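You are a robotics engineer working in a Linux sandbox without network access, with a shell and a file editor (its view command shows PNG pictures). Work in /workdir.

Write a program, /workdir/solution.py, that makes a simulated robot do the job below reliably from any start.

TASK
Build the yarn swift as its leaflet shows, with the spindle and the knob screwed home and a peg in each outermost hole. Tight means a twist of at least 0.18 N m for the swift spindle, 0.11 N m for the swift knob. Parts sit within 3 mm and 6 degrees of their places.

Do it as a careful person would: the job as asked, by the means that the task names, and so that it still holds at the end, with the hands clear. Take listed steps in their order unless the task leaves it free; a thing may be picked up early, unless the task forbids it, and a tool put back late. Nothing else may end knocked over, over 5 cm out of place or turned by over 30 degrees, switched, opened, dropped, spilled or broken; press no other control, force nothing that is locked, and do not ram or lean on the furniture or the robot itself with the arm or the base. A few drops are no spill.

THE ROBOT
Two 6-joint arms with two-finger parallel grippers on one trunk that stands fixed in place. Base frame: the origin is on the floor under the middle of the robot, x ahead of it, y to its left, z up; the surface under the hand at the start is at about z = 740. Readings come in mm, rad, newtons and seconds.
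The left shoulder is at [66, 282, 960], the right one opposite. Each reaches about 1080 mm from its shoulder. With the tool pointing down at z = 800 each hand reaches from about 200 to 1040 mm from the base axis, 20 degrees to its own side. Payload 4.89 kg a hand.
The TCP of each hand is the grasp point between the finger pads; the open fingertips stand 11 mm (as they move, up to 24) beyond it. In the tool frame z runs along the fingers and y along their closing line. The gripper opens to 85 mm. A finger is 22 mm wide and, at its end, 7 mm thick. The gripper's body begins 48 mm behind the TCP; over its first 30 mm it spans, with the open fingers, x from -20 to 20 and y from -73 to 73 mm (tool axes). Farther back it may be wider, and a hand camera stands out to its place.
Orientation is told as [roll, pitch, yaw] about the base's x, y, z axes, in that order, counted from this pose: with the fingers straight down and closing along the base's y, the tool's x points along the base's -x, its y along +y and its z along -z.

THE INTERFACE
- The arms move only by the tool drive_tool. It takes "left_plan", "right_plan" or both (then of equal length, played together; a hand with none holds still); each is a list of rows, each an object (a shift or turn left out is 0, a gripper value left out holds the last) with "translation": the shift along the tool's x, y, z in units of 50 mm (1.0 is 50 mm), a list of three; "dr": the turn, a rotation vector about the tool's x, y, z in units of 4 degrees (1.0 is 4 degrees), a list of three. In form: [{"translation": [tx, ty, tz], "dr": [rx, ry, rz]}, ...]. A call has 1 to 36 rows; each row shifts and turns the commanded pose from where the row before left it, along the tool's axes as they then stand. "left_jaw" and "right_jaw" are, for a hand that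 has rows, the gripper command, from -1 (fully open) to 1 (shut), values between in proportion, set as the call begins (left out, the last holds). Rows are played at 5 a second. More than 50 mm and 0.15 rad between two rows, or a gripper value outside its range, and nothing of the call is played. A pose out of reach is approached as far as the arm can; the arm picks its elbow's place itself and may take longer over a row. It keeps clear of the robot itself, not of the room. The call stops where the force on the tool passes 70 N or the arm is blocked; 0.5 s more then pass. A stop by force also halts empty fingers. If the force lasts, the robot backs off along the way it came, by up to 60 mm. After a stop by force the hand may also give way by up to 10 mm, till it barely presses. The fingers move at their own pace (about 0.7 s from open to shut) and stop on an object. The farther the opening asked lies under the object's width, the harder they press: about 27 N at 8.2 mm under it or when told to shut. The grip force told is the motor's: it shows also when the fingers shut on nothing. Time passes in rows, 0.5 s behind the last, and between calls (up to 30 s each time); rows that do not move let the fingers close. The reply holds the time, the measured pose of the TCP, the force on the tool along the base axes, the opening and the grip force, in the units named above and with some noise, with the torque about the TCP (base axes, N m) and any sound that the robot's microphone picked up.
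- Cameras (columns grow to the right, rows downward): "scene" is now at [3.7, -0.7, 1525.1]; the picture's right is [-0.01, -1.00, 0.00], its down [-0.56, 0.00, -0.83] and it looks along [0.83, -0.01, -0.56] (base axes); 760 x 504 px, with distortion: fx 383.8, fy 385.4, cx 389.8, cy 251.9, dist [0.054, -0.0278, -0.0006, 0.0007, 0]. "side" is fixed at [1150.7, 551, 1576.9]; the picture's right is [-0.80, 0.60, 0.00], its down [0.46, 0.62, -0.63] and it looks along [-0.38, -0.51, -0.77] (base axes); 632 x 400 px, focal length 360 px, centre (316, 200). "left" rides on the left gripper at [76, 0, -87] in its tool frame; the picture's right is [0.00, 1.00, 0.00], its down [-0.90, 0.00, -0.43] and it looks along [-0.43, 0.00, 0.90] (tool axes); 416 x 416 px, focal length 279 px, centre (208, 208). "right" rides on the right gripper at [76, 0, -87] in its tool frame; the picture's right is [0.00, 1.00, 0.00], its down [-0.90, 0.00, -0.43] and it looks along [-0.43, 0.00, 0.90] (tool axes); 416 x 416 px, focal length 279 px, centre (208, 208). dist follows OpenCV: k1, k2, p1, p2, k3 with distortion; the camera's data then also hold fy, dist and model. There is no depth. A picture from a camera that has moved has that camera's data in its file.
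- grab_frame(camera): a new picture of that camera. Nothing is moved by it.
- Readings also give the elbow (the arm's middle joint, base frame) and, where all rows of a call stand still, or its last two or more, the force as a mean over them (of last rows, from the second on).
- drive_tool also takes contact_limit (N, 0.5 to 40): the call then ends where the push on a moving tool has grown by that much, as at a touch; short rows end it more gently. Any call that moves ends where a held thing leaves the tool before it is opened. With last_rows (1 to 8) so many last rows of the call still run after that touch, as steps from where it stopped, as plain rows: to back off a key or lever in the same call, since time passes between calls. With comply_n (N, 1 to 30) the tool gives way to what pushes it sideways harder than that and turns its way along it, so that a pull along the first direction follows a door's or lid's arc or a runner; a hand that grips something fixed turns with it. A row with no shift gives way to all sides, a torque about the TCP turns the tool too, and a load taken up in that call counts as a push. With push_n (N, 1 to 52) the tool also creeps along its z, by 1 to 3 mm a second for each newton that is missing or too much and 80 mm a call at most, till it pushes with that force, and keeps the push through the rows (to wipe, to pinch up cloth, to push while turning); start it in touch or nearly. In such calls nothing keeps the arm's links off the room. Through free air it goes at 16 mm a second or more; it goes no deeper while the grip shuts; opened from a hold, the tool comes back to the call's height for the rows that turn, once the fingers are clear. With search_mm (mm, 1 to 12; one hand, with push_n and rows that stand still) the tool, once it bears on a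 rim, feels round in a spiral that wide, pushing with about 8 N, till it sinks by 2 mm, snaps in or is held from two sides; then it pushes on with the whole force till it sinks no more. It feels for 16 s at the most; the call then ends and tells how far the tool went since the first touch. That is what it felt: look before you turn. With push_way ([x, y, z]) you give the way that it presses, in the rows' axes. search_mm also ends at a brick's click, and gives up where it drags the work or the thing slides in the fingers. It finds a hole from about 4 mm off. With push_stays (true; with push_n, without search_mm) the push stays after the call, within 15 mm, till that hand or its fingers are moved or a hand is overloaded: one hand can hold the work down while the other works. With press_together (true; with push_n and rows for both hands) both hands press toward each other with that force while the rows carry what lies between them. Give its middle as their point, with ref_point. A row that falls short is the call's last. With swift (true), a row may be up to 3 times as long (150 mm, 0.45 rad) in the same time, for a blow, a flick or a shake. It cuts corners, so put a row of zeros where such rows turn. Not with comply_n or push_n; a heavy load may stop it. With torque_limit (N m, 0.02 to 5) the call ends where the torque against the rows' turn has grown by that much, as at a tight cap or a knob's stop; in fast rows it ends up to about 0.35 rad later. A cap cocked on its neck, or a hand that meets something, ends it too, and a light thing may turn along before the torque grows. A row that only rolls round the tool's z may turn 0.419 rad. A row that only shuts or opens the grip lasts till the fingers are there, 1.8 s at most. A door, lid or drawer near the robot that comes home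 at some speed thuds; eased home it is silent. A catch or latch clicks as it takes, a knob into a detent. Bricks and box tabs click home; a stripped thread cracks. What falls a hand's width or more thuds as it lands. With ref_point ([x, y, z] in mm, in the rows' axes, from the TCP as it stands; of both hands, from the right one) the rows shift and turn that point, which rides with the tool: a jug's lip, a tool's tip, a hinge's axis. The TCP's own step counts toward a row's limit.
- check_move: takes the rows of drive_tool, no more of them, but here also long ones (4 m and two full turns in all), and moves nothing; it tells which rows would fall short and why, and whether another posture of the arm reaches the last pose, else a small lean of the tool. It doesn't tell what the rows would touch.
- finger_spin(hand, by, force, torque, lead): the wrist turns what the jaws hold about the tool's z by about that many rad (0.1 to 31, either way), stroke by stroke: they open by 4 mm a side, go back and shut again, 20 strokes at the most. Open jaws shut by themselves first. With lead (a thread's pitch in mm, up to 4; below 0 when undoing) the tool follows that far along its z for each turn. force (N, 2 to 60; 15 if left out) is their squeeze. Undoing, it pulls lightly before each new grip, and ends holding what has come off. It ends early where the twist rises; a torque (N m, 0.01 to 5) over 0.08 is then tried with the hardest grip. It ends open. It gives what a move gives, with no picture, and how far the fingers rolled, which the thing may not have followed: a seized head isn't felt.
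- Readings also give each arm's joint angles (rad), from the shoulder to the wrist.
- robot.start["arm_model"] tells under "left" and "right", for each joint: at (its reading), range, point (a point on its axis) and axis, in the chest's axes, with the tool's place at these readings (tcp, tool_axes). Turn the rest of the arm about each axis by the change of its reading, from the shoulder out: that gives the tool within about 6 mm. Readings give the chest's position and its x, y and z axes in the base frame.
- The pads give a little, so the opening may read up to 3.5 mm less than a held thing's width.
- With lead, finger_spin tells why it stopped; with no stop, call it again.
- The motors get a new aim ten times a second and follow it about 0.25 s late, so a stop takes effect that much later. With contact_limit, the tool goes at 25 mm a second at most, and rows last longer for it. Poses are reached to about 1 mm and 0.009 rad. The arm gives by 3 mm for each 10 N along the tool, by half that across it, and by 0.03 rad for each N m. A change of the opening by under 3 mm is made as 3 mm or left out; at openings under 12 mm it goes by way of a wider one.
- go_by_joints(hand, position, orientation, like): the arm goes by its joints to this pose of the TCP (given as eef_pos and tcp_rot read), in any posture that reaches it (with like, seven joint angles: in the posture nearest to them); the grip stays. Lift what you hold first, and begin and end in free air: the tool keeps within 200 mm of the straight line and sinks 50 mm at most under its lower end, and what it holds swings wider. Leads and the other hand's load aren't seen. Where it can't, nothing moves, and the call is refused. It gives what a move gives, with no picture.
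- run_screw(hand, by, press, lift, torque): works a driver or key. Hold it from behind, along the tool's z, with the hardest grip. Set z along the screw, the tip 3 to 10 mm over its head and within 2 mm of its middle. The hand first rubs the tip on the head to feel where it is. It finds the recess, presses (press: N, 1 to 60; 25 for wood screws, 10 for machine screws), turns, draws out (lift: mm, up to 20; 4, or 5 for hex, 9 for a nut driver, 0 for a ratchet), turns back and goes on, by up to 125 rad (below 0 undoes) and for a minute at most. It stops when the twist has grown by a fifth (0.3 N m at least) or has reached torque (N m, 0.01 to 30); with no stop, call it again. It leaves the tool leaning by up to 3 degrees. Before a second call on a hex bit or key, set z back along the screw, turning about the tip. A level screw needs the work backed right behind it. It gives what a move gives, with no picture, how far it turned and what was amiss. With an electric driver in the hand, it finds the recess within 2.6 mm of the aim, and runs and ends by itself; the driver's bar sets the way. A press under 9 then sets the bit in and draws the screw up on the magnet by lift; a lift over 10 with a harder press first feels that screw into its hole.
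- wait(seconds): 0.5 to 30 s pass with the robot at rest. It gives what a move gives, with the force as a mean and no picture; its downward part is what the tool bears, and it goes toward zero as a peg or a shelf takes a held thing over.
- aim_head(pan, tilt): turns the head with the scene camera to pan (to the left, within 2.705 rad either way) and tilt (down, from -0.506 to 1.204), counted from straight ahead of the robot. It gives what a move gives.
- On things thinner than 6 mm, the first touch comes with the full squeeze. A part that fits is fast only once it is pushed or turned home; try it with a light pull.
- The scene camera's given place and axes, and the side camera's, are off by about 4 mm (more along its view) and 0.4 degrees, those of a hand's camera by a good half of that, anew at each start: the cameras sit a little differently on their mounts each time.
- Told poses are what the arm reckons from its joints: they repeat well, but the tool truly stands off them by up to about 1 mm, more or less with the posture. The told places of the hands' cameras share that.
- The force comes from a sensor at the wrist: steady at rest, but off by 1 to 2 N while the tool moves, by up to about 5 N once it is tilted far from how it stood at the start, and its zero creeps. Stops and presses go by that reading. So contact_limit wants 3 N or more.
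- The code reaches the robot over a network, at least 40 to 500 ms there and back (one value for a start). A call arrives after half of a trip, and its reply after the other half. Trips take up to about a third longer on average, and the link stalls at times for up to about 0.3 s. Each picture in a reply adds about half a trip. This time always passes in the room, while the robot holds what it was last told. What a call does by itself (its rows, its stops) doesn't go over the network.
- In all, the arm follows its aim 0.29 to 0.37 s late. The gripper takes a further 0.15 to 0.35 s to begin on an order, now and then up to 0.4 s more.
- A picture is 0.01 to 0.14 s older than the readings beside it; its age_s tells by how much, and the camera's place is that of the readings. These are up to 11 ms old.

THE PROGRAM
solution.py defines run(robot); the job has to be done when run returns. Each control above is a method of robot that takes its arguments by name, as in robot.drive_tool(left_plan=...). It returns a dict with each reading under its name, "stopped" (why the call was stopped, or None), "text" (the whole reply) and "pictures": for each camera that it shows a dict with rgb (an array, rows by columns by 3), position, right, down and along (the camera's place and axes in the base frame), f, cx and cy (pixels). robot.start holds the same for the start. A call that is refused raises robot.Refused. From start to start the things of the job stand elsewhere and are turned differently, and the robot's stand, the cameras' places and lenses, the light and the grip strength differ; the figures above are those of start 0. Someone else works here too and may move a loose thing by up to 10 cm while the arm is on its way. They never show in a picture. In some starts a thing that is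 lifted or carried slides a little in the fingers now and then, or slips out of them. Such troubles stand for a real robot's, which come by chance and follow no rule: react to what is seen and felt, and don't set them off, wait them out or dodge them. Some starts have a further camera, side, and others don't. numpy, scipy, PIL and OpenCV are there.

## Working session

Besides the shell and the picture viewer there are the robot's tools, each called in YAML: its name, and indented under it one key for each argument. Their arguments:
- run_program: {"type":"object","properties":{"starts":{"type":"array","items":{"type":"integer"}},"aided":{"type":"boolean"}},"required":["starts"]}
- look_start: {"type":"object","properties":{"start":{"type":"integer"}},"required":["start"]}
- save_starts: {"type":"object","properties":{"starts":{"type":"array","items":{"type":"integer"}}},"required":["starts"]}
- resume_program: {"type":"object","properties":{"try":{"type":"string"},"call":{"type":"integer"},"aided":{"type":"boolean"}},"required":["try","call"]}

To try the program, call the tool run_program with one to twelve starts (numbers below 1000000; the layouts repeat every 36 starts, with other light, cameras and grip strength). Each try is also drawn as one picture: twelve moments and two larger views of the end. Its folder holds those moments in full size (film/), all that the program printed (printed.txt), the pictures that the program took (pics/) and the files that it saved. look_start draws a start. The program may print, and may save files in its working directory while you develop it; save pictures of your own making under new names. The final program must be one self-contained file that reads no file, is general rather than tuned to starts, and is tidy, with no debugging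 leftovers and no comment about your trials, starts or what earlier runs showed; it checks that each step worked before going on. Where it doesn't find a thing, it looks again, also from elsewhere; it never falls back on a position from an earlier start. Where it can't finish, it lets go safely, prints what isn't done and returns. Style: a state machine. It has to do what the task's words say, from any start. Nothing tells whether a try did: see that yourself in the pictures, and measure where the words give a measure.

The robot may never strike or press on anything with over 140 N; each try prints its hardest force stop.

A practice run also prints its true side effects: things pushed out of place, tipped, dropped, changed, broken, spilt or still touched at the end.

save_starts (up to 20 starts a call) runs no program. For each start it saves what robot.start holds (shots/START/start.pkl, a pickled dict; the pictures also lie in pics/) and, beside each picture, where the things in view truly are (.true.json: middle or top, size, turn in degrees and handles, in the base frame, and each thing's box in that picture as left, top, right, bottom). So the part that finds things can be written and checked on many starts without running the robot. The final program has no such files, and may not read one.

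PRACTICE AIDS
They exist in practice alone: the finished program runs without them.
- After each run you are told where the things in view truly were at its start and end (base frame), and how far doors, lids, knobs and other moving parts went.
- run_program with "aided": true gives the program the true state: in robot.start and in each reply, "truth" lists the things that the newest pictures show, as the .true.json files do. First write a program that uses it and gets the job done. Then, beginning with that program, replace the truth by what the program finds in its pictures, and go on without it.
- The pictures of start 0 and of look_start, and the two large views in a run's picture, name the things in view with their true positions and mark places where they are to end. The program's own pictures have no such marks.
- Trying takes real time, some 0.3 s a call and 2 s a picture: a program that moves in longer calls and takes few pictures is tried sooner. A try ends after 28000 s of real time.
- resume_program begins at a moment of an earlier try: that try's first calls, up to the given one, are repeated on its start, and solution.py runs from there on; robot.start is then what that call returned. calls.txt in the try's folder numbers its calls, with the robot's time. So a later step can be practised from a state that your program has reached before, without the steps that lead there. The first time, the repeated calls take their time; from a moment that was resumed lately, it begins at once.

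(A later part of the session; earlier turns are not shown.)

```bash
cd /workdir && cat src/d_pictures.py src/e_finding.py
```

```text
# --------------------------------------------------------------------------
# Pictures, and fitting the parts' models to them
# --------------------------------------------------------------------------

# Each colour is a streak from one (ln R/G, ln B/G) to another, counted from the board's
# green, with a width and a range of brightness as a multiple of the board's.
COLOURS = {
    "green": ((-0.08, 0.02), (0.02, -0.08), 0.07, (0.0, 9.0)),
    "white": ((0.13, 0.07), (0.24, -0.03), 0.07, (0.7, 9.0)),
    "steel": ((0.16, 0.06), (0.24, 0.00), 0.07, (0.0, 9.0)),
    "pale": ((0.29, -0.16), (0.43, -0.50), 0.075, (0.0, 9.0)),
    "brown": ((0.44, -0.15), (0.60, -0.52), 0.075, (0.0, 1.15)),
    "red": ((0.64, -0.20), (0.84, -0.55), 0.12, (0.0, 9.0)),
    "yellow": ((0.34, -0.80), (0.50, -1.90), 0.16, (0.0, 9.0)),
}
# How far a fit may expect a part to be off: three shifts, then three turns.
FREE = (15, 15, 15, 0.4, 0.4, 0.4)
RESTING = (15, 15, 0.25, 0.002, 0.002, 0.4)
FIXED = (0.01, 0.01, 0.01, 1e-4, 1e-4, 1e-4)


def sample(image, pixels):
    """The image's values at (rows, columns, 2) sub-pixel places."""
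    return cv2.remap(image, pixels.astype(np.float32), None, cv2.INTER_LINEAR, borderMode=cv2.BORDER_REPLICATE)


class Camera:
    """What is known about a camera beyond its told data."""

    def __init__(self):
        self.correction = np.eye(4)  # its true pose in the frame of its told pose
        self.green, self.brightness = np.array([-0.15, -0.1]), 110.0  # how it sees the board


class View:
    """One picture. Parts held by the hand that took it are remembered as they then were."""

    def __init__(self, picture, camera, board, hand=None):
        self.camera, self.hand = camera, hand
        self.told = pose(picture["position"], np.stack([picture[k] for k in ("right", "down", "along")], 1))
        self.focal = np.array([picture["f"], picture.get("fy", picture["f"])])
        self.centre = np.array([picture["cx"], picture["cy"]]) - 0.5
        self.rgb = np.asarray(picture["rgb"], np.float32)
        if picture.get("dist") is not None:
            matrix = np.array([[self.focal[0], 0, self.centre[0]], [0, self.focal[1], self.centre[1]], [0, 0, 1]])
            self.rgb = cv2.undistort(self.rgb, matrix, np.array(picture["dist"], float))
        self.clear = np.zeros(self.rgb.shape[:2], np.uint8)
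        self.clear[3:-3, 3:-3] = 1
        self.held = Part("held", hand.held.shape, hand.held.pose) if hand and hand.held else None
        if hand:
            self.mask_gripper(hand.tool, hand.gap)
        smooth = cv2.GaussianBlur(self.rgb, (0, 0), 0.7) + 4
        self.chroma = np.log(smooth[..., ::2] / smooth[..., 1:2])
        self.brightness = smooth.mean(-1)
        self.balance(board)
        self.maps = {}

    @property
    def pose(self):
        return self.told @ self.camera.correction

    def project(self, points):
        at = self.pose
        local = (points - at[:3, 3]) @ at[:3, :3]
        return local[..., :2] / np.maximum(local[..., 2:], 1) * self.focal + self.centre, local[..., 2]

    def shows(self, points):
        pixels, depth = self.project(points)
        limit = np.array(self.clear.shape[::-1]) - 1
        columns, rows = np.moveaxis(np.clip(np.round(pixels), 0, limit).astype(int), -1, 0)
        return (self.clear[rows, columns] > 0) & (depth > 10)

    def mask_gripper(self, tool, gap):
        spheres = gripper_spheres(gap)
        pixels, depth = self.project(carry(tool, spheres[:, :3]))
        covered = np.zeros_like(self.clear)
        for side in (1, -1):
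            finger = (spheres[:, 3] == 0) & (side * spheres[:, 1] >= 0)
            cv2.fillConvexPoly(covered, cv2.convexHull(np.round(pixels[finger]).astype(np.int32)), 1)
        for pixel, distance, radius in zip(pixels, depth, spheres[:, 3]):
            if radius and distance > 2 * radius:
                cv2.circle(covered, tuple(int(c) for c in pixel), int(radius * self.focal[0] / distance), 1, -1)
        self.clear[cv2.dilate(covered, np.ones((9, 9), np.uint8)) > 0] = 0

    def balance(self, board):
        """Takes the colour cast and the exposure from the bare part of the board."""
        points = carry(board.pose, grid(range(-170, 171, 10), range(-370, 371, 10), [BOARD_SIZE[2] / 2]))
        pixels = self.project(points[self.shows(points)])[0][None]
        if pixels.size > 200:
            chroma, brightness = sample(self.chroma, pixels)[0], sample(self.brightness, pixels)[0]
            bare = (chroma[:, 0] < min(np.percentile(chroma[:, 0], 20) + 0.05, 0)) & (brightness > 35)
            if bare.sum() > 50:
                self.camera.green, self.camera.brightness = np.median(chroma[bare], 0), np.median(brightness[bare])
        self.chroma -= self.camera.green
        self.brightness /= self.camera.brightness

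    def likeness(self, colour):
        """How much each pixel looks like this colour, from 0 to 1."""
        if colour not in self.maps:
            start, end, width, (darkest, brightest) = COLOURS[colour]
            offset, streak = self.chroma - np.float32(start), np.subtract(end, start, dtype=np.float32)
            share = np.clip(offset @ streak / (streak @ streak), 0, 1)
            distance = np.sum((offset - share[..., None] * streak) ** 2, -1) / width ** 2
            lit = np.clip(1 + 4 * np.minimum(self.brightness - darkest, brightest - self.brightness), 0, 1)
            self.maps[colour] = (lit / (1 + distance ** 2)).astype(np.float32)
        return self.maps[colour]

    def unhidden(self, points, parts):
        """Which points are in the picture with none of these parts in front of them."""
        seen = self.shows(points)
        if parts and seen.any():
            steps = np.cumsum(np.linspace(2, 8, 24))
            rays = points[seen, None] + steps[:, None] * unit(self.pose[:3, 3] - points[seen])[:, None]
            seen[seen] = clearance(rays, np.minimum(0.2 * steps - 0.6, 1.5), parts, 1.0) > 0
        return seen


@dataclass
class Edge:
    """Points along one kind of edge of a part, with their outward normals in a picture.

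    slack is the width in pixels of a thin side face, either rim of which may be what shows.
    """
    colour: str
    kind: str
    points: np.ndarray
    normals: np.ndarray
    slack: np.ndarray

    def keep(self, chosen):
        self.points, self.normals, self.slack = self.points[chosen], self.normals[chosen], self.slack[chosen]


def outline(view, part):
    """The edges of the part as this view sees them."""
    shape, edges, hulls = part.shape, [], []
    eye = carry(inverse(part.pose), view.pose[None, :3, 3])[0]
    for body, colour in shape.bodies:
        pixels, depth = view.project(carry(part.pose, body.corners))
        if depth.min() < 10:
            return []
        order = cv2.convexHull(pixels.astype(np.float32), returnPoints=False)[:, 0]
        order = np.append(order, order[0])
        sides = np.diff(pixels[order], axis=0)
        normals = unit(sides[:, ::-1] * [1, -1])
        hulls.append((normals, np.sum(normals * pixels[order[:-1]], -1)))
        lengths = np.append(0, np.cumsum(norm(sides)))
        places = np.arange(1.5, lengths[-1], max(4.0, lengths[-1] / 150))
        side = np.searchsorted(lengths, places) - 1
        share = (places - lengths[side]) / np.diff(lengths)[side]
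        a, b = order[side], order[side + 1]
        share = share * depth[a] / (share * depth[a] + (1 - share) * depth[b])
        local = body.corners[a] + share[:, None] * (body.corners[b] - body.corners[a])
        points, slack = carry(part.pose, local), np.zeros(len(local))
        if shape.is_bar or shape is WASHER:
            local[:, 2] = np.clip(eye[2], body.corners[:, 2].min(), body.corners[:, 2].max())
            slack = np.sum((view.project(points)[0] - view.project(carry(part.pose, local))[0]) * normals[side], -1)
        edges.append(Edge(colour, "outer", points, normals[side], np.where(slack < 7, slack, 0)))
    for index, edge in enumerate(edges):
        for normals, offsets in hulls[:index] + hulls[index + 1:]:
            edge.keep(((view.project(edge.points)[0] + edge.normals) @ normals.T - offsets).max(-1) > 0.3)
    for kind, points, along in shape.marks(eye):
        points, along = carry(part.pose, points), along @ part.pose[:3, :3].T
        normals = unit((view.project(points + along)[0] - view.project(points)[0])[:, ::-1] * [1, -1])
        edges.append(Edge(shape.colour, kind, points, normals, np.zeros(len(points))))
        edges[-1].keep(view.unhidden(points, [part]))
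    return edges


def find_edge(view, edge, reach):
    """Where in the picture each of the edge's points shows, and how plainly (0 to 1)."""
    pixels, normals = view.project(edge.points)[0], edge.normals
    offsets = np.arange(-reach - 3, reach + 4)
    places = pixels[:, None] + offsets[:, None] * normals[:, None]
    along = normals[:, None, ::-1] * [1, -1]
    rgb = sum(sample(view.rgb, places + shift * along) for shift in (-1, 0, 1)) / 3
    like = sum(sample(view.likeness(edge.colour), places + shift * along) for shift in (-1, 1)) / 2
    inside, outside = (like[:, :-6] + like[:, 1:-5]) / 2, (like[:, 5:-1] + like[:, 6:]) / 2
    contrast = norm(rgb[:, 2:-4] - rgb[:, 4:-2]) / (norm(rgb[:, 2:-4] + rgb[:, 4:-2]) + 60)
    contrast = np.minimum(contrast / 0.08, 1)
    if edge.kind == "blank":
        return pixels, np.clip(0.7 - contrast[:, reach - 2:reach + 3].max(1), 0, 1)
    plain = inside * contrast
    if edge.kind == "outer":
        plain = np.maximum(inside - outside, 0.45 * plain) * (0.5 + 0.5 * contrast)
    rows = np.arange(len(pixels))
    best = np.argmax(plain * np.exp(-0.5 * (offsets[3:-3] / (reach + 0.5)) ** 2), 1)
    window = rgb[rows[:, None], best[:, None] + np.arange(7)]
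    slope = np.sum(np.diff(window, axis=1) * unit(window[:, 5] - window[:, 1])[:, None], -1)
    slope = np.maximum(slope - 0.4 * slope[:, 1:5].max(1, keepdims=True), 0) + 1e-6
    offset = offsets[3 + best] + slope @ np.arange(-2.5, 3) / slope.sum(1)
    return pixels + offset[:, None] * normals, plain[rows, best]


class Match:
    """The edge points of some parts that one view sees, and where it shows them."""

    def __init__(self, view, parts, others, reach):
        self.view, edges = view, []
        if view.held and view.hand.held not in parts:
            others = others + [view.held]
        for part in parts:
            own = outline(view, part)
            if own:
                seen = view.unhidden(np.vstack([edge.points for edge in own]),
                                     [other for other in parts + others if other is not part])
                for edge, chosen in zip(own, np.split(seen, np.cumsum([len(edge.points) for edge in own]))):
                    edge.keep(chosen)
                edges += [edge for edge in own if len(edge.points)]
        self.size = sum(len(edge.points) for edge in edges)
        if edges:
            self.points, self.normals, self.slack = (np.concatenate([getattr(edge, name) for edge in edges])
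                                                     for name in ("points", "normals", "slack"))
            self.kinds = np.concatenate([[edge.kind] * len(edge.points) for edge in edges])
            self.found, self.plain = map(np.concatenate, zip(*(find_edge(view, edge, reach) for edge in edges)))

    def errors(self):
        errors = np.sum((self.found - self.view.project(self.points)[0]) * self.normals, -1)
        errors = np.where(errors < -self.slack / 2, errors + self.slack, errors)
        return errors * (self.kinds != "blank")

    def equations(self, middle, scale):
        """Normal equations for a shift and turn of the parts about middle, and of the camera.

        Blur and glare may widen or narrow a whole outline a little, which is allowed for.
        """
        at, errors = self.view.pose, self.errors()
        pixels, depth = self.view.project(self.points)
        local = np.column_stack([self.normals * self.view.focal,
                                 np.sum(self.normals * (self.view.centre - pixels), -1)]) / depth[:, None]
        slopes = local @ at[:3, :3].T
        jacobian = np.column_stack([slopes, np.cross(self.points - middle, slopes), -local,
                                    np.cross(local, (self.points - at[:3, 3]) @ at[:3, :3]), self.kinds == "outer"])
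        weights = np.maximum(self.plain - 0.15, 0) / (1 + (errors / scale) ** 2) ** 2
        weights *= 4 * min(1, 40 / self.size) * (self.kinds != "blank") / (1 + np.minimum(self.slack, 2))
        normal, right = jacobian.T @ (weights[:, None] * jacobian), jacobian.T @ (weights * errors)
        widening = normal[:12, 12] / (normal[12, 12] + 0.4 ** -2)
        return normal[:12, :12] - np.outer(widening, normal[12, :12]), right[:12] - widening * right[12]


def fit(parts, views, others=(), leeway=FREE, reaches=(10, 5, 3, 2), calibrate=None, frame=np.eye(3)):
    """Moves the parts, as one body, onto their edges in the views; returns how well they fit (0 to 1).

    The leeway counts along the axes of frame, and edges are sought within each of the reaches
    (pixels) in turn. With calibrate, that camera's mounting is fitted along with the parts.
    """
    parts, others = list(parts), [other for other in others if other not in parts and other.pose is not None]
    mounting = [2.5] * 3 + [0.005] * 3 if calibrate else [1e-6] * 6
    basis = np.kron(np.eye(4), frame)
    stiffness = basis @ np.diag(np.array([*leeway, *mounting], float) ** -2) @ basis.T
    total = np.zeros(12)
    for reach in reaches:
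        matches = [match for match in (Match(view, parts, others, reach) for view in views) if match.size]
        if sum(match.size for match in matches) < 8:
            return 0.0
        for scale in (0.9 * reach, 0.6 * reach, 0.4 * reach):
            middle = parts[0].position
            normal, right = map(sum, zip(*(match.equations(middle, scale) for match in matches)))
            step = np.linalg.solve(normal + stiffness, right - stiffness @ total)
            total += step
            change = moved(turned(np.eye(4), turn(step[3:6]), middle), step[:3])
            for part in parts:
                part.pose = change @ part.pose
            for match in matches:
                match.points = carry(change, match.points)
            if calibrate:
                calibrate.correction = calibrate.correction @ pose(step[6:9], turn(step[9:]))
    support = np.concatenate([np.minimum(match.plain / 0.5, 1) / (1 + (match.errors() / 1.5) ** 4)
                              for match in matches])
    outer = np.concatenate([match.kinds == "outer" for match in matches])
    marks = (support[~outer].sum() + 3) / ((~outer).sum() + 3)
    return float(support[outer].sum() / (outer.sum() + 3) * (0.65 + 0.35 * marks))
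# --------------------------------------------------------------------------
# Finding things whose place is not known
# --------------------------------------------------------------------------

GOOD_FIT = 0.5


def ground(board, point):
    """The height of the board or the table at this point."""
    local = carry(inverse(board.pose), np.asarray(point, float)[None])[0]
    return BOARD_TOP if np.all(np.abs(local[:2]) < BOARD_SIZE[:2] / 2) else TABLE_TOP


def laid(shape, position, rotation, floor):
    """The pose of a shape that is turned like this and touches the floor."""
    return pose((position[0], position[1], floor - (shape.surface @ rotation[2]).min()), rotation)


def colour_map(views, colour, cells, heights, known):
    """How much the cells (rows, columns, 2) show this colour, but for the known parts that have it."""
    total, count = np.zeros((2, *cells.shape[:2]), np.float32)
    alike = {"brown": ("brown", "red"), "red": ("brown", "red")}.get(colour, (colour,))
    for view in views:
        explained = np.zeros_like(view.clear)
        for part in known + [view.held] * bool(view.held):
            for body, shade in part.shape.bodies:
                pixels, depth = view.project(carry(part.pose, body.corners))
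                if shade in alike and depth.min() > 10:
                    cv2.fillConvexPoly(explained, cv2.convexHull(np.round(pixels).astype(np.int32)), 1)
        like = view.likeness(colour) * (cv2.dilate(explained, np.ones((5, 5), np.uint8)) == 0)
        if colour == "pale":
            like = like - 2 * np.clip(0.7 - view.brightness / cv2.blur(view.brightness, (17, 17)), 0, 1)
        for height in heights:
            points = np.dstack([cells, np.full(cells.shape[:2], height)])
            seen = view.shows(points)
            total += seen * sample(like, view.project(points)[0])
            count += seen
    return total / (count + 0.3)


def stencil(length, width, yaw, cell, holes=()):
    """Weights that answer to a patch of this size with a border of another colour."""
    half = int(np.hypot(length, width) / 2 / cell) + 6
    x, y = np.mgrid[-half:half + 1, -half:half + 1] * cell
    along, across = x * np.cos(yaw) + y * np.sin(yaw), y * np.cos(yaw) - x * np.sin(yaw)
    if length == width:
        excess = np.hypot(along, across) - width / 2
    else:
        excess = np.maximum(np.abs(along) - length / 2, np.abs(across) - width / 2)
    inside, border = excess < 0, (excess > 2 * cell) & (excess < 5.5 * cell)
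    weights = inside / inside.sum() - 0.8 * border / border.sum()
    for place in holes:
        hole = np.hypot(along - place, across) < 3.5
        weights += 0.6 / len(holes) * (inside / inside.sum() - hole / hole.sum())
    return weights.astype(np.float32)


def peaks(image, cells, length, width, yaws, count, holes=()):
    """The places and turns at which such a patch shows best: [(x, y, yaw)]."""
    cell = cells[1, 0, 0] - cells[0, 0, 0]
    answers = np.array([cv2.filter2D(image, -1, stencil(length, width, yaw, cell, holes),
                                     borderType=cv2.BORDER_CONSTANT) for yaw in yaws])
    best, found = answers.max(0), []
    while len(found) < count and best.max() > 0.12:
        index = np.unravel_index(best.argmax(), best.shape)
        yaw = yaws[answers[(slice(None), *index)].argmax()]
        found.append((*cells[index], yaw))
        offset = (cells - cells[index]) @ turn(UP * yaw)[:2, :2]
        best[(np.abs(offset[..., 0]) < 0.3 * length + 8) & (np.abs(offset[..., 1]) < 0.5 * width + 6)] = 0
    return found


def cells_within(low, high, cell):
    return np.stack(np.mgrid[low[0]:high[0]:cell, low[1]:high[1]:cell], -1)


def work_area(board):
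    return cells_within(board.position - [280, 560, 0], board.position + [236, 560, 0], 2.0)


def best_views(views, point, count=4):
    """The nearest few of the views that show this point."""
    showing = [view for view in views if view.shows(point)]
    return sorted(showing, key=lambda view: norm(view.pose[:3, 3] - point))[:count]


def attitudes(shape, yaw):
    """The ways in which a shape may come to rest, as rotations."""
    def around(tilt, count):
        return [turn(UP * (yaw + 2 * np.pi * i / count)) @ turn(LEFT * tilt * DEG) for i in range(count)]

    if shape.is_bar:
        return [turn(UP * yaw) @ turn(AHEAD * roll * DEG) for roll in (0, 180, 25, -25, 155, -155, 90, -90)]
    if shape is WASHER:
        return around(0, 1) + around(25, 3) + around(90, 3)
    if shape is KNOB:
        return around(0, 1) + around(180, 1) + around(90, 8)
    if shape is SPINDLE:
        return around(0, 1) + around(90, 10) + around(45, 6)
    return around(0, 1) + around(90, 2)


def sunk(part, others):
    """How deep the part would lie in the table or in these others; below 0 if it would touch nothing."""
    points = part.shape.surface
    if part.shape in (PEG, SPINDLE) and part.axis[2] > 0.95:
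        pin = norm(points[:, :2]) < 4.5
        return max(-clearance(carry(part.pose, points[~pin]), 0.0, others, 12.0),
                   min(-clearance(carry(part.pose, points[pin]), 0.0, others, 12.0), 0))
    return -clearance(carry(part.pose, points), 0.0, others, 12.0)


def settle(part, views, others, board, score):
    """Lays the part flat on the board or the table if the pictures allow it; returns its fit."""
    rotation, others = part.pose[:3, :3], [other for other in others if other is not part]
    faces = [sign * rotation[:, i] for i in ((1, 2) if part.shape.is_bar else (2,)) for sign in (1, -1)]
    upper = max(faces, key=lambda face: face[2])
    floor = ground(board, part.position) + HOLDER_FLOOR * (part.shape is PEG)
    flat = Part(part.name, part.shape, laid(part.shape, part.position, swing(upper, UP) @ rotation, floor))
    if angle_between(upper, UP) < 35 * DEG and abs(flat.position[2] - part.position[2]) < 7:
        flat_score = fit([flat], views, others, RESTING, (5, 3, 2))
        if flat_score > score - 0.06 and sunk(flat, others + [board]) < 2.5:
            part.pose = flat.pose
            return max(score, flat_score + 0.02)
    return score


def oddness(part, others):
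    """How much a fit counts less because the part would hardly rest like this."""
    tilt = angle_between(part.axis, UP) / DEG
    restful = (0, 90) if part.shape in (PEG, SPINDLE) else (0, 90, 180)
    leaning = min(min(abs(tilt - rest) for rest in restful) / 25, 1)
    depth = sunk(part, others)
    return 0.06 * leaning + 0.03 * max(depth - 3, 0) + 0.01 * max(-depth - 4, 0)


def recognise(part, views, others, board, spot, yaw, lift=0.0):
    """Tries each way of lying at a spot and gives the part the best; returns how well it fits."""
    others = [other for other in others if other is not part and other.pose is not None]
    solid, guesses = others + [board], [part.pose] * (part.pose is not None)
    for rotation in attitudes(part.shape, yaw):
        middle = np.array([*spot[:2], 0]) - rotation @ part.shape.middle
        guesses.append(laid(part.shape, middle, rotation, ground(board, middle) + lift))

    def rough(guess):
        trial = Part(part.name, part.shape, guess)
        return fit([trial], views, others, FREE, (10, 8, 4)) - oddness(trial, solid), trial.pose

    def fine(guess):
        trial = Part(part.name, part.shape, guess)
        score = settle(trial, views, others, board, fit([trial], views, others, FREE, (6, 4, 3, 2)))
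        return score - oddness(trial, solid), trial.pose

    finds = [fine(at) for _, at in sorted(map(rough, guesses), key=first, reverse=True)[:4]]
    if part.shape.radius > 30:
        best = max(finds, key=first)[1]
        finds += [fine(moved(best, shift * best[:3, 0 if part.shape.is_bar else 2])) for shift in (-18, -8, 8, 18)]
    score, part.pose = max(finds, key=first)
    if part.shape is WASHER and part.axis[2] < 0:
        part.pose = part.pose @ FLIP
    return score


def search(part, views, others, board, lift=0.0):
    """Looks for the part all over the board and round it; returns how well the best find fits."""
    shape = part.shape
    others = [other for other in others if other is not part and other.pose is not None]
    cells = work_area(board)
    yaws = np.arange(0, np.pi, 3 * DEG)
    if shape.is_bar:
        holes = sorted({middle[0] for middle, _, _ in shape.rims}) if shape is ARM else ()
        patches = [([shape.size[2]], *shape.size[:2], yaws, holes)]
    elif shape is PEG:
        patches = [([35, 55, 75, 95], 13, 13, [0.0], ()), ([4], 95, 13, yaws[::3], ())]
    else:
        patches = [([min(shape.radius, 30) / 2], shape.band[2], shape.band[2], [0.0], ())]
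    finds = [(0.0, None)]
    for heights, length, width, turns, holes in patches:
        heights = np.add(heights, BOARD_TOP + lift)
        image = colour_map(views, shape.colour, cells, heights, others)
        for x, y, yaw in peaks(image, cells, length, width, turns, 4, holes):
            trial = Part(part.name, shape)
            score = recognise(trial, best_views(views, np.array([x, y, heights.mean()])), others, board,
                              (x, y), yaw, lift + HOLDER_FLOOR * (len(heights) > 1))
            finds.append((score, trial.pose))
            if max(score for score, _ in finds) > 0.75:
                break
    score, at = max(finds, key=first)
    part.pose = at if score > GOOD_FIT else None
    return score


def find_board(board, view):
    cells = cells_within((400, -900), (1300, 900), 5.0)
    image = colour_map([view], "green", cells, [BOARD_TOP], [])
    for x, y, yaw in peaks(image, cells, *BOARD_SIZE[:2], np.arange(-20, 21, 2) * DEG, 1):
        board.pose = laid(BOARD, (x, y), turn(UP * yaw), TABLE_TOP)
        return fit([board], [view], (), RESTING, (10, 6, 3))
    return 0.0


def find_holder(holder, pegs, views, others, board):
    """The holder has the board's colour, so it is looked for under the row of pegs."""
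    places = np.array([peg.position for peg in pegs])
    middle = places.mean(0)
    along = np.linalg.svd(places - middle)[2][0]
    trials = []
    for way in (along, -along):
        end = middle + way * ((places - middle) @ way).min()
        trial = Part(holder.name, HOLDER, laid(HOLDER, end + 50 * way, turn(UP * bearing(way)), BOARD_TOP))
        score = fit([trial], best_views(views, middle), others, (1, 1, 0.2, 0.002, 0.002, 0.01), (3, 2))
        trials.append((score, trial.pose))
    holder.pose = max(trials, key=first)[1]


def tell_feet_apart(swift_foot, cross_foot, views, others):
    """The feet differ only by the insert in the notch of the swift foot."""
    def insert_shows(at):
        views_of_it = best_views(views, at[:3, 3])
        plain, insert = (fit([Part("foot", shape, at)], views_of_it, others, FIXED, (2,))
                         for shape in (CROSS_FOOT, SWIFT_FOOT))
        return (at[2, 2] > 0.5) * (1 + insert - plain)

    if insert_shows(cross_foot.pose) > insert_shows(swift_foot.pose):
        swift_foot.pose, cross_foot.pose = cross_foot.pose, swift_foot.pose
```

```bash
cd /workdir && cat src/f_planning.py
```

```text
# --------------------------------------------------------------------------
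# The scene, and planning grips and paths in it
# --------------------------------------------------------------------------

APPROACH = 45.0  # the straight stretch before a grip and after letting go
CROSSWISE = pose(rotation=turn(UP * np.pi / 2)) @ FLIP


class Scene:
    """Where everything is believed to be. A pose of None means that it has to be looked for."""

    def __init__(self):
        self.board = Part("board", BOARD, pose((800, 100, BOARD_TOP - BOARD_SIZE[2] / 2)))
        self.holder, self.leaflet = Part("peg holder", HOLDER), Part("leaflet", LEAFLET)
        self.foot, self.cross_foot = Part("swift foot", SWIFT_FOOT), Part("cross foot", CROSS_FOOT)
        self.spindle, self.knob = Part("spindle", SPINDLE), Part("knob", KNOB)
        self.arms = [Part("arm", ARM) for _ in range(2)]
        self.washers = [Part("washer", WASHER) for _ in range(2)]
        self.pegs = [Part("peg", PEG) for _ in range(4)]
        self.parts = [self.foot, self.cross_foot, *self.arms, *self.pegs, self.spindle, *self.washers, self.knob]
        self.built = []  # the parts that are in their places
        self.site = None  # the swift foot's place

    def things(self, *without):
        everything = [*self.parts, self.holder, self.board, self.leaflet]
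        return [thing for thing in everything if thing.pose is not None and thing not in without]

    def loose(self):
        return [part for part in self.parts if part not in self.built]

    def in_holder(self, part):
        return part.shape is PEG and part.axis[2] > 0.95 and self.holder.distance(part.position - 42 * UP) < 0

    def room_at_site(self, site, shape, points):
        """How much nearer than it should a loose part (its points) is to where the swift will stand."""
        local = np.abs((points - site[..., None, :3, 3]) @ site[..., :3, :3])[..., :2]
        along, across = local.max(-1), local.min(-1)
        reach, margin = (172, 16) if shape in (WASHER, KNOB) else (120, 28)
        return np.hypot(np.maximum(along - reach, 0), np.maximum(across - 20, 0)).min(-1) - margin

    def in_the_way(self):
        """The loose parts that lie where the swift is to stand."""
        site = self.foot.pose if self.built else self.site
        return [part for part in self.loose() if part is not self.foot and part.shape is not PEG
                and self.room_at_site(site, part.shape, carry(part.pose, part.shape.surface)) < 0]

    def choose_site(self):
        """A place on the board that both hands reach well and that calls for the least clearing."""
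        sites = np.array([self.board.pose @ pose((x, y, 13.5), turn(UP * yaw * DEG))
                          for x, y, yaw in grid(range(-80, 41, 10), range(-130, 131, 10), range(0, 90, 15))])
        ends = carry(inverse(self.board.pose) @ sites, grid((-120, 120), (-20, 20), [0]))
        ends = np.concatenate([ends, carry(inverse(self.board.pose) @ sites @ CROSSWISE,
                                           grid((-120, 120), (-20, 20), [0]))], 1)
        sites = sites[np.all(np.abs(ends[..., :2]) < BOARD_SIZE[:2] / 2 - 8, (1, 2))]
        spots = carry(sites, np.vstack([[0, 0, 90], ring(PEG_RADIUS, 100, 4)]))
        tools = moved(np.broadcast_to(pose(rotation=TOOL_DOWN), (*spots.shape[:2], 4, 4)), spots)
        left, right = ((np.maximum(Posture(side, tools).stretch - 700, 0) / 110) ** 2 for side in (1, -1))
        cost = 2 * np.minimum(left, right)[:, 0] + 0.3 * (left + right)[:, 0] + np.minimum(left, right).mean(1)
        for part in self.loose():
            if part.shape is PEG:
                cost += np.maximum(225 - norm(sites[:, :2, 3] - part.position[:2]), 0) / 15
            elif part is not self.foot:
                room = self.room_at_site(sites, part.shape, carry(part.pose, part.shape.surface))
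                cost += np.where(room < 4, 3.0 if part.shape.is_bar else 2.0, 0.5 * np.exp(-np.abs(room) / 15))
        cost += 20 * (self.room_at_site(sites, HOLDER, carry(self.holder.pose, HOLDER.surface)) < 10)
        sites = [sites[cost.argmin()] @ pose(rotation=turn(UP * quarter * np.pi / 2)) for quarter in range(4)]
        self.site = max(sites, key=lambda site: site[:3, 0] @ self.foot.pose[:3, 0])

    def free_places(self, part, rotations):
        """Poses with costs for putting the part aside, turned in one of these ways (with costs)."""
        spots = carry(self.board.pose, grid(range(-140, 141, 20), range(-340, 341, 20), [0]))
        others, site = self.things(part, self.board), self.foot.pose if self.built else self.site
        places = []
        for rotation, penalty in rotations:
            poses = moved(np.broadcast_to(laid(part.shape, (0, 0), rotation, BOARD_TOP), (len(spots), 4, 4)),
                          spots * [1, 1, 0])
            points = carry(poses, part.shape.surface[::3])
            local = carry(inverse(self.board.pose), points.reshape(-1, 3)).reshape(points.shape)
            edge = (BOARD_SIZE[:2] / 2 - np.abs(local[..., :2])).min((1, 2)) + 60 * part.shape.is_bar
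            room = np.min([other.distance(points).min(-1) for other in others], 0)
            if part is not self.foot:
                room = np.minimum(room, self.room_at_site(site, part.shape, points) + 5)
            reach = sum(np.maximum(norm(spots[:, :2] - [60, 420 * side]) - 850, 0) for side in (1, -1))
            cost = (penalty + 2 * np.exp(-room / 25) + 2 * np.exp(-edge / 25) + reach / 100
                    + norm(spots - part.position) / 600)
            places += [(poses[i], cost[i]) for i in np.argsort(cost) if room[i] > 12 and edge[i] > 15][:8]
        return places


@dataclass
class Grip:
    """A part's pose in the tool frame, and its width between the pads."""
    at: np.ndarray
    width: float
    cost: float
    lean: float


@dataclass
class Move:
    """A hand takes a part by a grip, opened by so much, and brings it to a goal."""
    hand: Hand
    part: Part
    grip: Grip
    opening: float
    goal: np.ndarray
    cost: float


def grip_at(tip, along, closing, width, cost, lean):
    """The grip whose fingers point along and end at tip, all in the part's frame."""
    return Grip(inverse(pose(tip - along * fingertip(width), axes(along, np.cross(closing, along)))), width, cost, lean)


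def bar_grips(part):
    rotation, size = part.pose[:3, :3], part.shape.size
    upright = 2 if abs(rotation[2, 2]) > abs(rotation[2, 1]) else 1
    upper, closing = np.eye(3)[upright] * np.sign(rotation[2, upright]), np.eye(3)[3 - upright]
    deep = min(size[upright] - 2.5, 16)
    if upright == 1:
        holds = [(36, deep, 0), (60, deep, 1)]
    elif upper[2] > 0:
        holds = [(0, deep, 0), (20, deep - 2, 1), (45, deep - 4, 2), (70, deep - 4, 3)]
    else:
        holds = [(0, 9, 0), (0, 5.5, 0.2), (35, deep - 2, 2), (60, deep - 4, 3)]
    return [grip_at(AHEAD * place + upper * (size[upright] / 2 - depth + 11 * np.sin(abs(lean))),
                    turn(closing * lean) @ -upper, way * closing, size[3 - upright], cost + abs(lean), lean)
            for offset, depth, cost in holds for place in {offset, -offset}
            for lean in np.array([0, 8, -8, 18, -18, 30, -30]) * DEG for way in (1, -1)]


def round_grips(part):
    shape, rotation = part.shape, part.pose[:3, :3]
    low, high, width = shape.band
    band = np.linspace(low, high, 29)[:, None] * UP
    level = bearing(rotation.T @ np.cross(part.axis, UP if abs(part.axis[2]) < 0.999 else AHEAD))
    tilt = angle_between(part.axis, UP) / DEG
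    leans = np.unique(np.append(np.arange(-180, 180, 15), [8, -8, tilt, -tilt]).round()) * DEG
    stations = {PEG: (12, 0), SPINDLE: (-14.5, -10)}.get(shape, ((low + high) / 2,))
    grips = []
    for lean in leans:
        closings = [heading(level + i * 15 * DEG) for i in range(24)]
        closings = [closing for closing in closings if abs(rotation[2] @ closing) < 0.45
                    and rotation[2] @ turn(closing * lean) @ UP > 0.68]
        for station, depth, offset in grid(stations, (24, 14, 9, 6, 2.5, 1), (0, 5, -5) if lean else (0,)):
            if not closings:
                break
            along = turn(LEFT * lean) @ -UP
            tip = UP * station + along * depth + np.cross(LEFT, along) * offset
            grip = grip_at(tip, along, LEFT, width, 0, lean)
            touch = carry(grip.at, band) - UP * fingertip(width)
            overlap = (high - low) * np.mean((np.abs(touch[:, 0]) < 10) & (touch[:, 2] < 0) & (touch[:, 2] > -36))
            bulk = gripper_spheres(width)
            bulk = bulk[bulk[:, 3] > 0]
            if overlap > 4 and (shape.distance(carry(inverse(grip.at), bulk[:, :3])) - bulk[:, 3]).min() > 2:
                cost = (1.5 * (1 - min(overlap, 24) / min(high - low, 24)) + abs(offset) / 25
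                        + 0.03 * max(8 - depth, 0) + 0.01 * abs(station - stations[0]))
                grips += [Grip(grip.at @ pose(rotation=turn(UP * (np.pi / 2 - bearing(closing)))), width,
                               cost + 2 * abs(rotation[2] @ closing), lean) for closing in closings]
    return grips


def turns_of(shape, at):
    """The poses that are as good as this one for a part of this shape."""
    count = 2 if shape.is_bar else 24
    return [at @ pose(rotation=turn(UP * 2 * np.pi * i / count)) for i in range(count)]


class Planner:
    def __init__(self, scene, hands):
        self.scene, self.hands = scene, hands

    def other(self, hand):
        return self.hands[hand is self.hands[0]]

    def room(self, hand, tools, gap, *without):
        return clearance(*hand.spheres(tools, gap), self.scene.things(*without), 25.0)

    def cramp(self, hand, tools, gap, width, part):
        """The cost of the tight places for fingers that come to these poses and shut; inf where they can't."""
        tools = np.asarray(tools)
        ways = np.stack([backed(tools, back) for back in (0, 9, 20, 32, APPROACH)], 1)
        sides = np.minimum(self.room(hand, ways, gap, part, self.scene.board).min(-1),
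                           self.room(hand, tools, width, part, self.scene.board))
        below = clearance(*hand.spheres(tools, width), [self.scene.board], 25.0)
        possible = (np.minimum(sides, below) > 0.9) & Posture(hand.side, ways).reachable.all(-1)
        return np.where(possible, np.exp(-sides / 4) + 0.5 * np.exp(-below / 2), np.inf)

    def picks(self, hand, part, grips):
        """The grips by which the hand can take the part, cheapest first: (cost, grip, opening)."""
        tools = np.array([part.pose @ inverse(grip.at) for grip in grips])
        costs = Posture(hand.side, tools).strain() + [grip.cost for grip in grips]
        order = [i for i in np.argsort(costs) if np.isfinite(costs[i])]
        for start in range(0, len(order), 40):
            batch, width = order[start:start + 40], grips[0].width
            cramps = np.array([self.cramp(hand, tools[batch], width + extra, width, part) + penalty
                               for extra, penalty in ((16, 0), (8, 0.5))])
            for i, cramp in zip(batch, cramps.T):
                if np.isfinite(cramp.min()):
                    yield costs[i], cramp.min(), grips[i], width + (16, 8)[cramp.argmin()]

    def delivery(self, hand, part, grip, goals, rise, start):
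        """The cheapest of the goals (pose, cost) for a part that is held by this grip: (cost, pose)."""
        tools = np.array([goal for goal, _ in goals]) @ inverse(grip.at)
        posture = Posture(hand.side, tools)
        costs = (posture.strain() + [cost for _, cost in goals] + 0.15 * np.abs(posture.roll - start)
                 + 3 * np.abs(tools[:, 2, 1]) * (not part.shape.is_bar))
        costs[~Posture(hand.side, moved(tools, UP * rise)).reachable | (tools[:, 2, 2] > -0.66)] = np.inf
        order = [i for i in np.argsort(costs)[:24] if np.isfinite(costs[i])]
        if not order:
            return np.inf, None
        above = np.stack([moved(tools[order], UP * height) for height in np.arange(10, rise + 10, 12)], 1)
        costs = costs[order] + self.cramp(hand, tools[order], grip.width + 10, grip.width, part)
        costs[self.room(hand, above, grip.width, part).min(-1) < 2] = np.inf
        return costs.min(), goals[order[costs.argmin()]][0]

    def move(self, part, goals, rise=20.0, straight=False):
        """The best way to bring a part down onto one of the goals from this height, or None.

        With straight, the tool has to point along the part's axis.
        """
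        grips = bar_grips(part) if part.shape.is_bar else round_grips(part)
        grips = [grip for grip in grips if not (straight and grip.lean)
                 and any(goal[2, :3] @ grip.at[2, :3] < -0.66 for goal, _ in goals)]
        best = Move(None, part, None, 0, None, np.inf)
        for hand in self.hands if grips else []:
            for cost, cramp, grip, opening in itertools.islice(self.picks(hand, part, grips), 50):
                if cost >= best.cost:
                    break
                roll = Posture(hand.side, part.pose @ inverse(grip.at)).roll
                rest, goal = self.delivery(hand, part, grip, goals, rise, roll)
                if cost + cramp + rest < best.cost:
                    best = Move(hand, part, grip, opening, goal, cost + cramp + rest)
        return best if best.hand else None

    def hindrance(self, part):
        """A loose part that leans on this one, or else the nearest that may keep the fingers from it."""
        raised = np.vstack([carry(moved(part.pose, UP * rise), part.shape.surface) for rise in (5, 15, 30)])
        rooms = {other: min(other.distance(raised).min(),
                            min(Part("", part.shape, moved(part.pose, UP * rise)).distance(
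                                carry(other.pose, other.shape.surface)).min() for rise in (5, 15, 30)))
                 for other in self.scene.loose() if other is not part and not self.scene.in_holder(other)}
        return min(rooms.items(), key=lambda item: item[1], default=(None, np.inf))

    def apart(self, hand, tools, gap, spheres):
        """The room between the hand's arm at these poses and those spheres."""
        points, radii = hand.spheres(tools, gap)
        mine, theirs = (np.flatnonzero((r > 0) | (np.arange(len(r)) % 7 == 0)) for r in (radii, spheres[1]))
        points, radii = points[..., mine, :], radii[mine]
        room = np.full(points.shape[:-2], 100.0)
        low, high = points.reshape(-1, 3).min(0) - 170, points.reshape(-1, 3).max(0) + 170
        for middle, radius in zip(spheres[0][theirs], spheres[1][theirs]):
            if np.all((middle > low) & (middle < high)):
                room = np.minimum(room, (norm(points - middle) - radii).min(-1) - radius)
        return room

    def is_clear(self, hand, tool):
        """Whether the hand, with what it holds, has room at this pose."""
        points = carry(tool @ hand.grip, hand.held.shape.surface)
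        return min(self.room(hand, tool, hand.gap, hand.held),
                   clearance(points, 0.0, self.scene.things(hand.held))) > 12

    def path(self, hand, end, gap):
        """Waypoints of the lowest clear way to a tool pose, or None."""
        start, held = hand.aim, hand.held
        inward = unit([60, 420 * hand.side, 0] - end[:3, 3] * [1, 1, 0]), unit(-start[:3, 3] * [1, 1, 0])
        routes = [[end]]
        for rise, pull in grid((0, 20, 45, 75, 110, 150, 200), (0, 70)):
            height = max(start[2, 3], end[2, 3]) + rise
            routes.append([moved(start, UP * (height - start[2, 3]) + pull * inward[1]),
                           moved(end, UP * (height - end[2, 3]) + pull * inward[0]), end])
        for route in routes:
            tools = [start]
            for waypoint in route:
                tools += sweep(hand.side, tools[-1], waypoint, 12, 0.06)
            tools = np.array(tools)
            posture = Posture(hand.side, tools)
            if not np.all(posture.reachable | (posture.stretch <= posture.stretch[0]) & ~posture.reachable[0]):
                continue
            room = self.room(hand, tools, gap, held)
            if held:
                room = np.minimum(room, clearance(carry(tools @ hand.grip, held.shape.surface), 0.0,
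                                                  self.scene.things(held), 25.0))
            room = np.minimum(room, self.apart(hand, tools, gap, self.other(hand).spheres()) - 8)
            needed = 12.0
            for i in (0, -1):
                away = norm(tools[:, :2, 3] - tools[i, :2, 3]) + 100 * norm(tools[:, :3, 0] - tools[i, :3, 0])
                needed = np.minimum(needed, min(room[i], 12) - 1.5 + 0.3 * away)
            if np.all(room >= needed) and room[-1] > 0:
                return [w for w, before in zip(route, [start] + route) if np.abs(w - before).max() > 1e-6] or [end]
        return None

    def viewpoints(self, hand, points, distance, count, without=(), slant=0.0):
        """Tool poses, far apart, from which the hand's camera sees these points: (cost, poses)."""
        middle = points.mean(0)
        outward = unit((middle - [60, 420 * hand.side, 0]) * [1, 1, 0])
        ray = CAMERA_MOUNT[:3, :3] @ [0, np.sin(slant), np.cos(slant)]
        tools, costs = [], []
        for azimuth, lean, scale in grid(range(-180, 180, 30), (0, 15, 30), (1, 1.25, 1.6)):
            rotation = turn(np.cross(outward, UP) * lean * DEG) @ turn(UP * azimuth * DEG) @ TOOL_DOWN
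            tools.append(pose(middle - rotation @ (CAMERA_MOUNT[:3, 3] + ray * distance * scale), rotation))
            costs.append(1.5 * (scale - 1) + abs(azimuth) / 900)
        tools = np.array(tools)
        eyes = (tools @ CAMERA_MOUNT)[:, :3, 3]
        steps = np.cumsum(np.linspace(3, 10, 20))
        rays = points[:, None] + steps[:, None] * unit(eyes[:, None] - points)[:, :, None]
        hidden = (clearance(rays, 0.0, self.scene.things(*without), 1.0) < 0).mean(-1)
        costs = costs + Posture(hand.side, tools).strain() + 4 * hidden
        costs[self.room(hand, tools, WIDEST) < 14] = np.inf
        chosen, total = [], 0.0
        for _ in range(count):
            best = costs.argmin()
            chosen.append(tools[best])
            total += costs[best]
            costs = costs + 3 * np.maximum(1 - angle_between(eyes - middle, eyes[best] - middle) / (45 * DEG), 0)
        rolls = Posture(hand.side, chosen).roll
        order = np.argsort(rolls * np.sign(rolls.mean() - Posture(hand.side, hand.aim).roll + 1e-6))
        return total, [chosen[i] for i in order]

    def hold(self, hand, screwing):
        """Where the shut hand can press a foot down while the other hand spins at that pose: (cost, pose)."""
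        foot, tools, tip = self.scene.foot.pose, [], gripper_spheres(0.0)
        tip = tip[tip[:, 3] == 0, :3]
        for quarter, azimuth, lean, roll in grid(range(4), (0, 45, -45, 75, -75, 95, -95), (45, 55, 64), range(4)):
            outward = foot[:3, :3] @ heading(quarter * np.pi / 2)
            away = turn(UP * azimuth * DEG) @ outward
            along = -away * np.sin(lean * DEG) - UP * np.cos(lean * DEG)
            rotation = axes(along, away) @ turn(UP * roll * np.pi / 2)
            heights = tip @ rotation[2]
            lowest = tip[heights < heights.min() + 0.1].mean(0)
            spot = foot[:3, 3] + 103 * outward + 12 * np.sin(azimuth * DEG) * np.cross(UP, outward) + 9 * UP
            tools.append(pose(spot - rotation @ lowest, rotation))
        tools = np.array(tools)
        tools = tools[Posture(hand.side, tools).reachable & Posture(hand.side, backed(tools, 70)).reachable]
        if not len(tools):
            return np.inf, None
        spinning = self.other(hand).spheres([screwing @ pose(rotation=turn(UP * i * np.pi / 6)) for i in range(12)], 50)
        spinning = spinning[0].reshape(-1, 3), np.tile(spinning[1], 12)
        ways = np.stack([backed(moved(tools, 5 * UP), back) for back in (-4, 10, 25, 45, 70)], 1)
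        room = np.minimum(self.room(hand, ways, 0.0, self.scene.foot, self.scene.cross_foot).min(-1),
                          self.apart(hand, tools, 0.0, spinning) - 6)
        posture = Posture(hand.side, tools)
        sideways = np.sum(tools[:, :3, 2] * posture.across, -1)
        costs = np.where(room > 3, posture.strain() + 4 * np.exp(-room / 8) + 2 * sideways ** 4, np.inf)
        return costs.min(), tools[costs.argmin()]

    def turning(self, arms, change):
        """A hand and a pose from which it can grip one of the arms and turn them like this."""
        options = []
        for hand, arm, place, way in itertools.product(self.hands, arms, (85, -85), (1, -1)):
            tool = pose(arm.position + place * arm.pose[:3, 0] + UP * (fingertip(30) - 4),
                        axes(-UP, way * arm.pose[:3, 0]))
            cost = Posture(hand.side, [tool, change @ tool]).strain().sum() + self.cramp(hand, [tool], 46, 30, arm)[0]
            options.append((cost, hand, tool))
        cost, hand, tool = min(options, key=first)
        if not np.isfinite(cost):
            raise Setback("there is no room to turn the arms")
        return hand, tool
```

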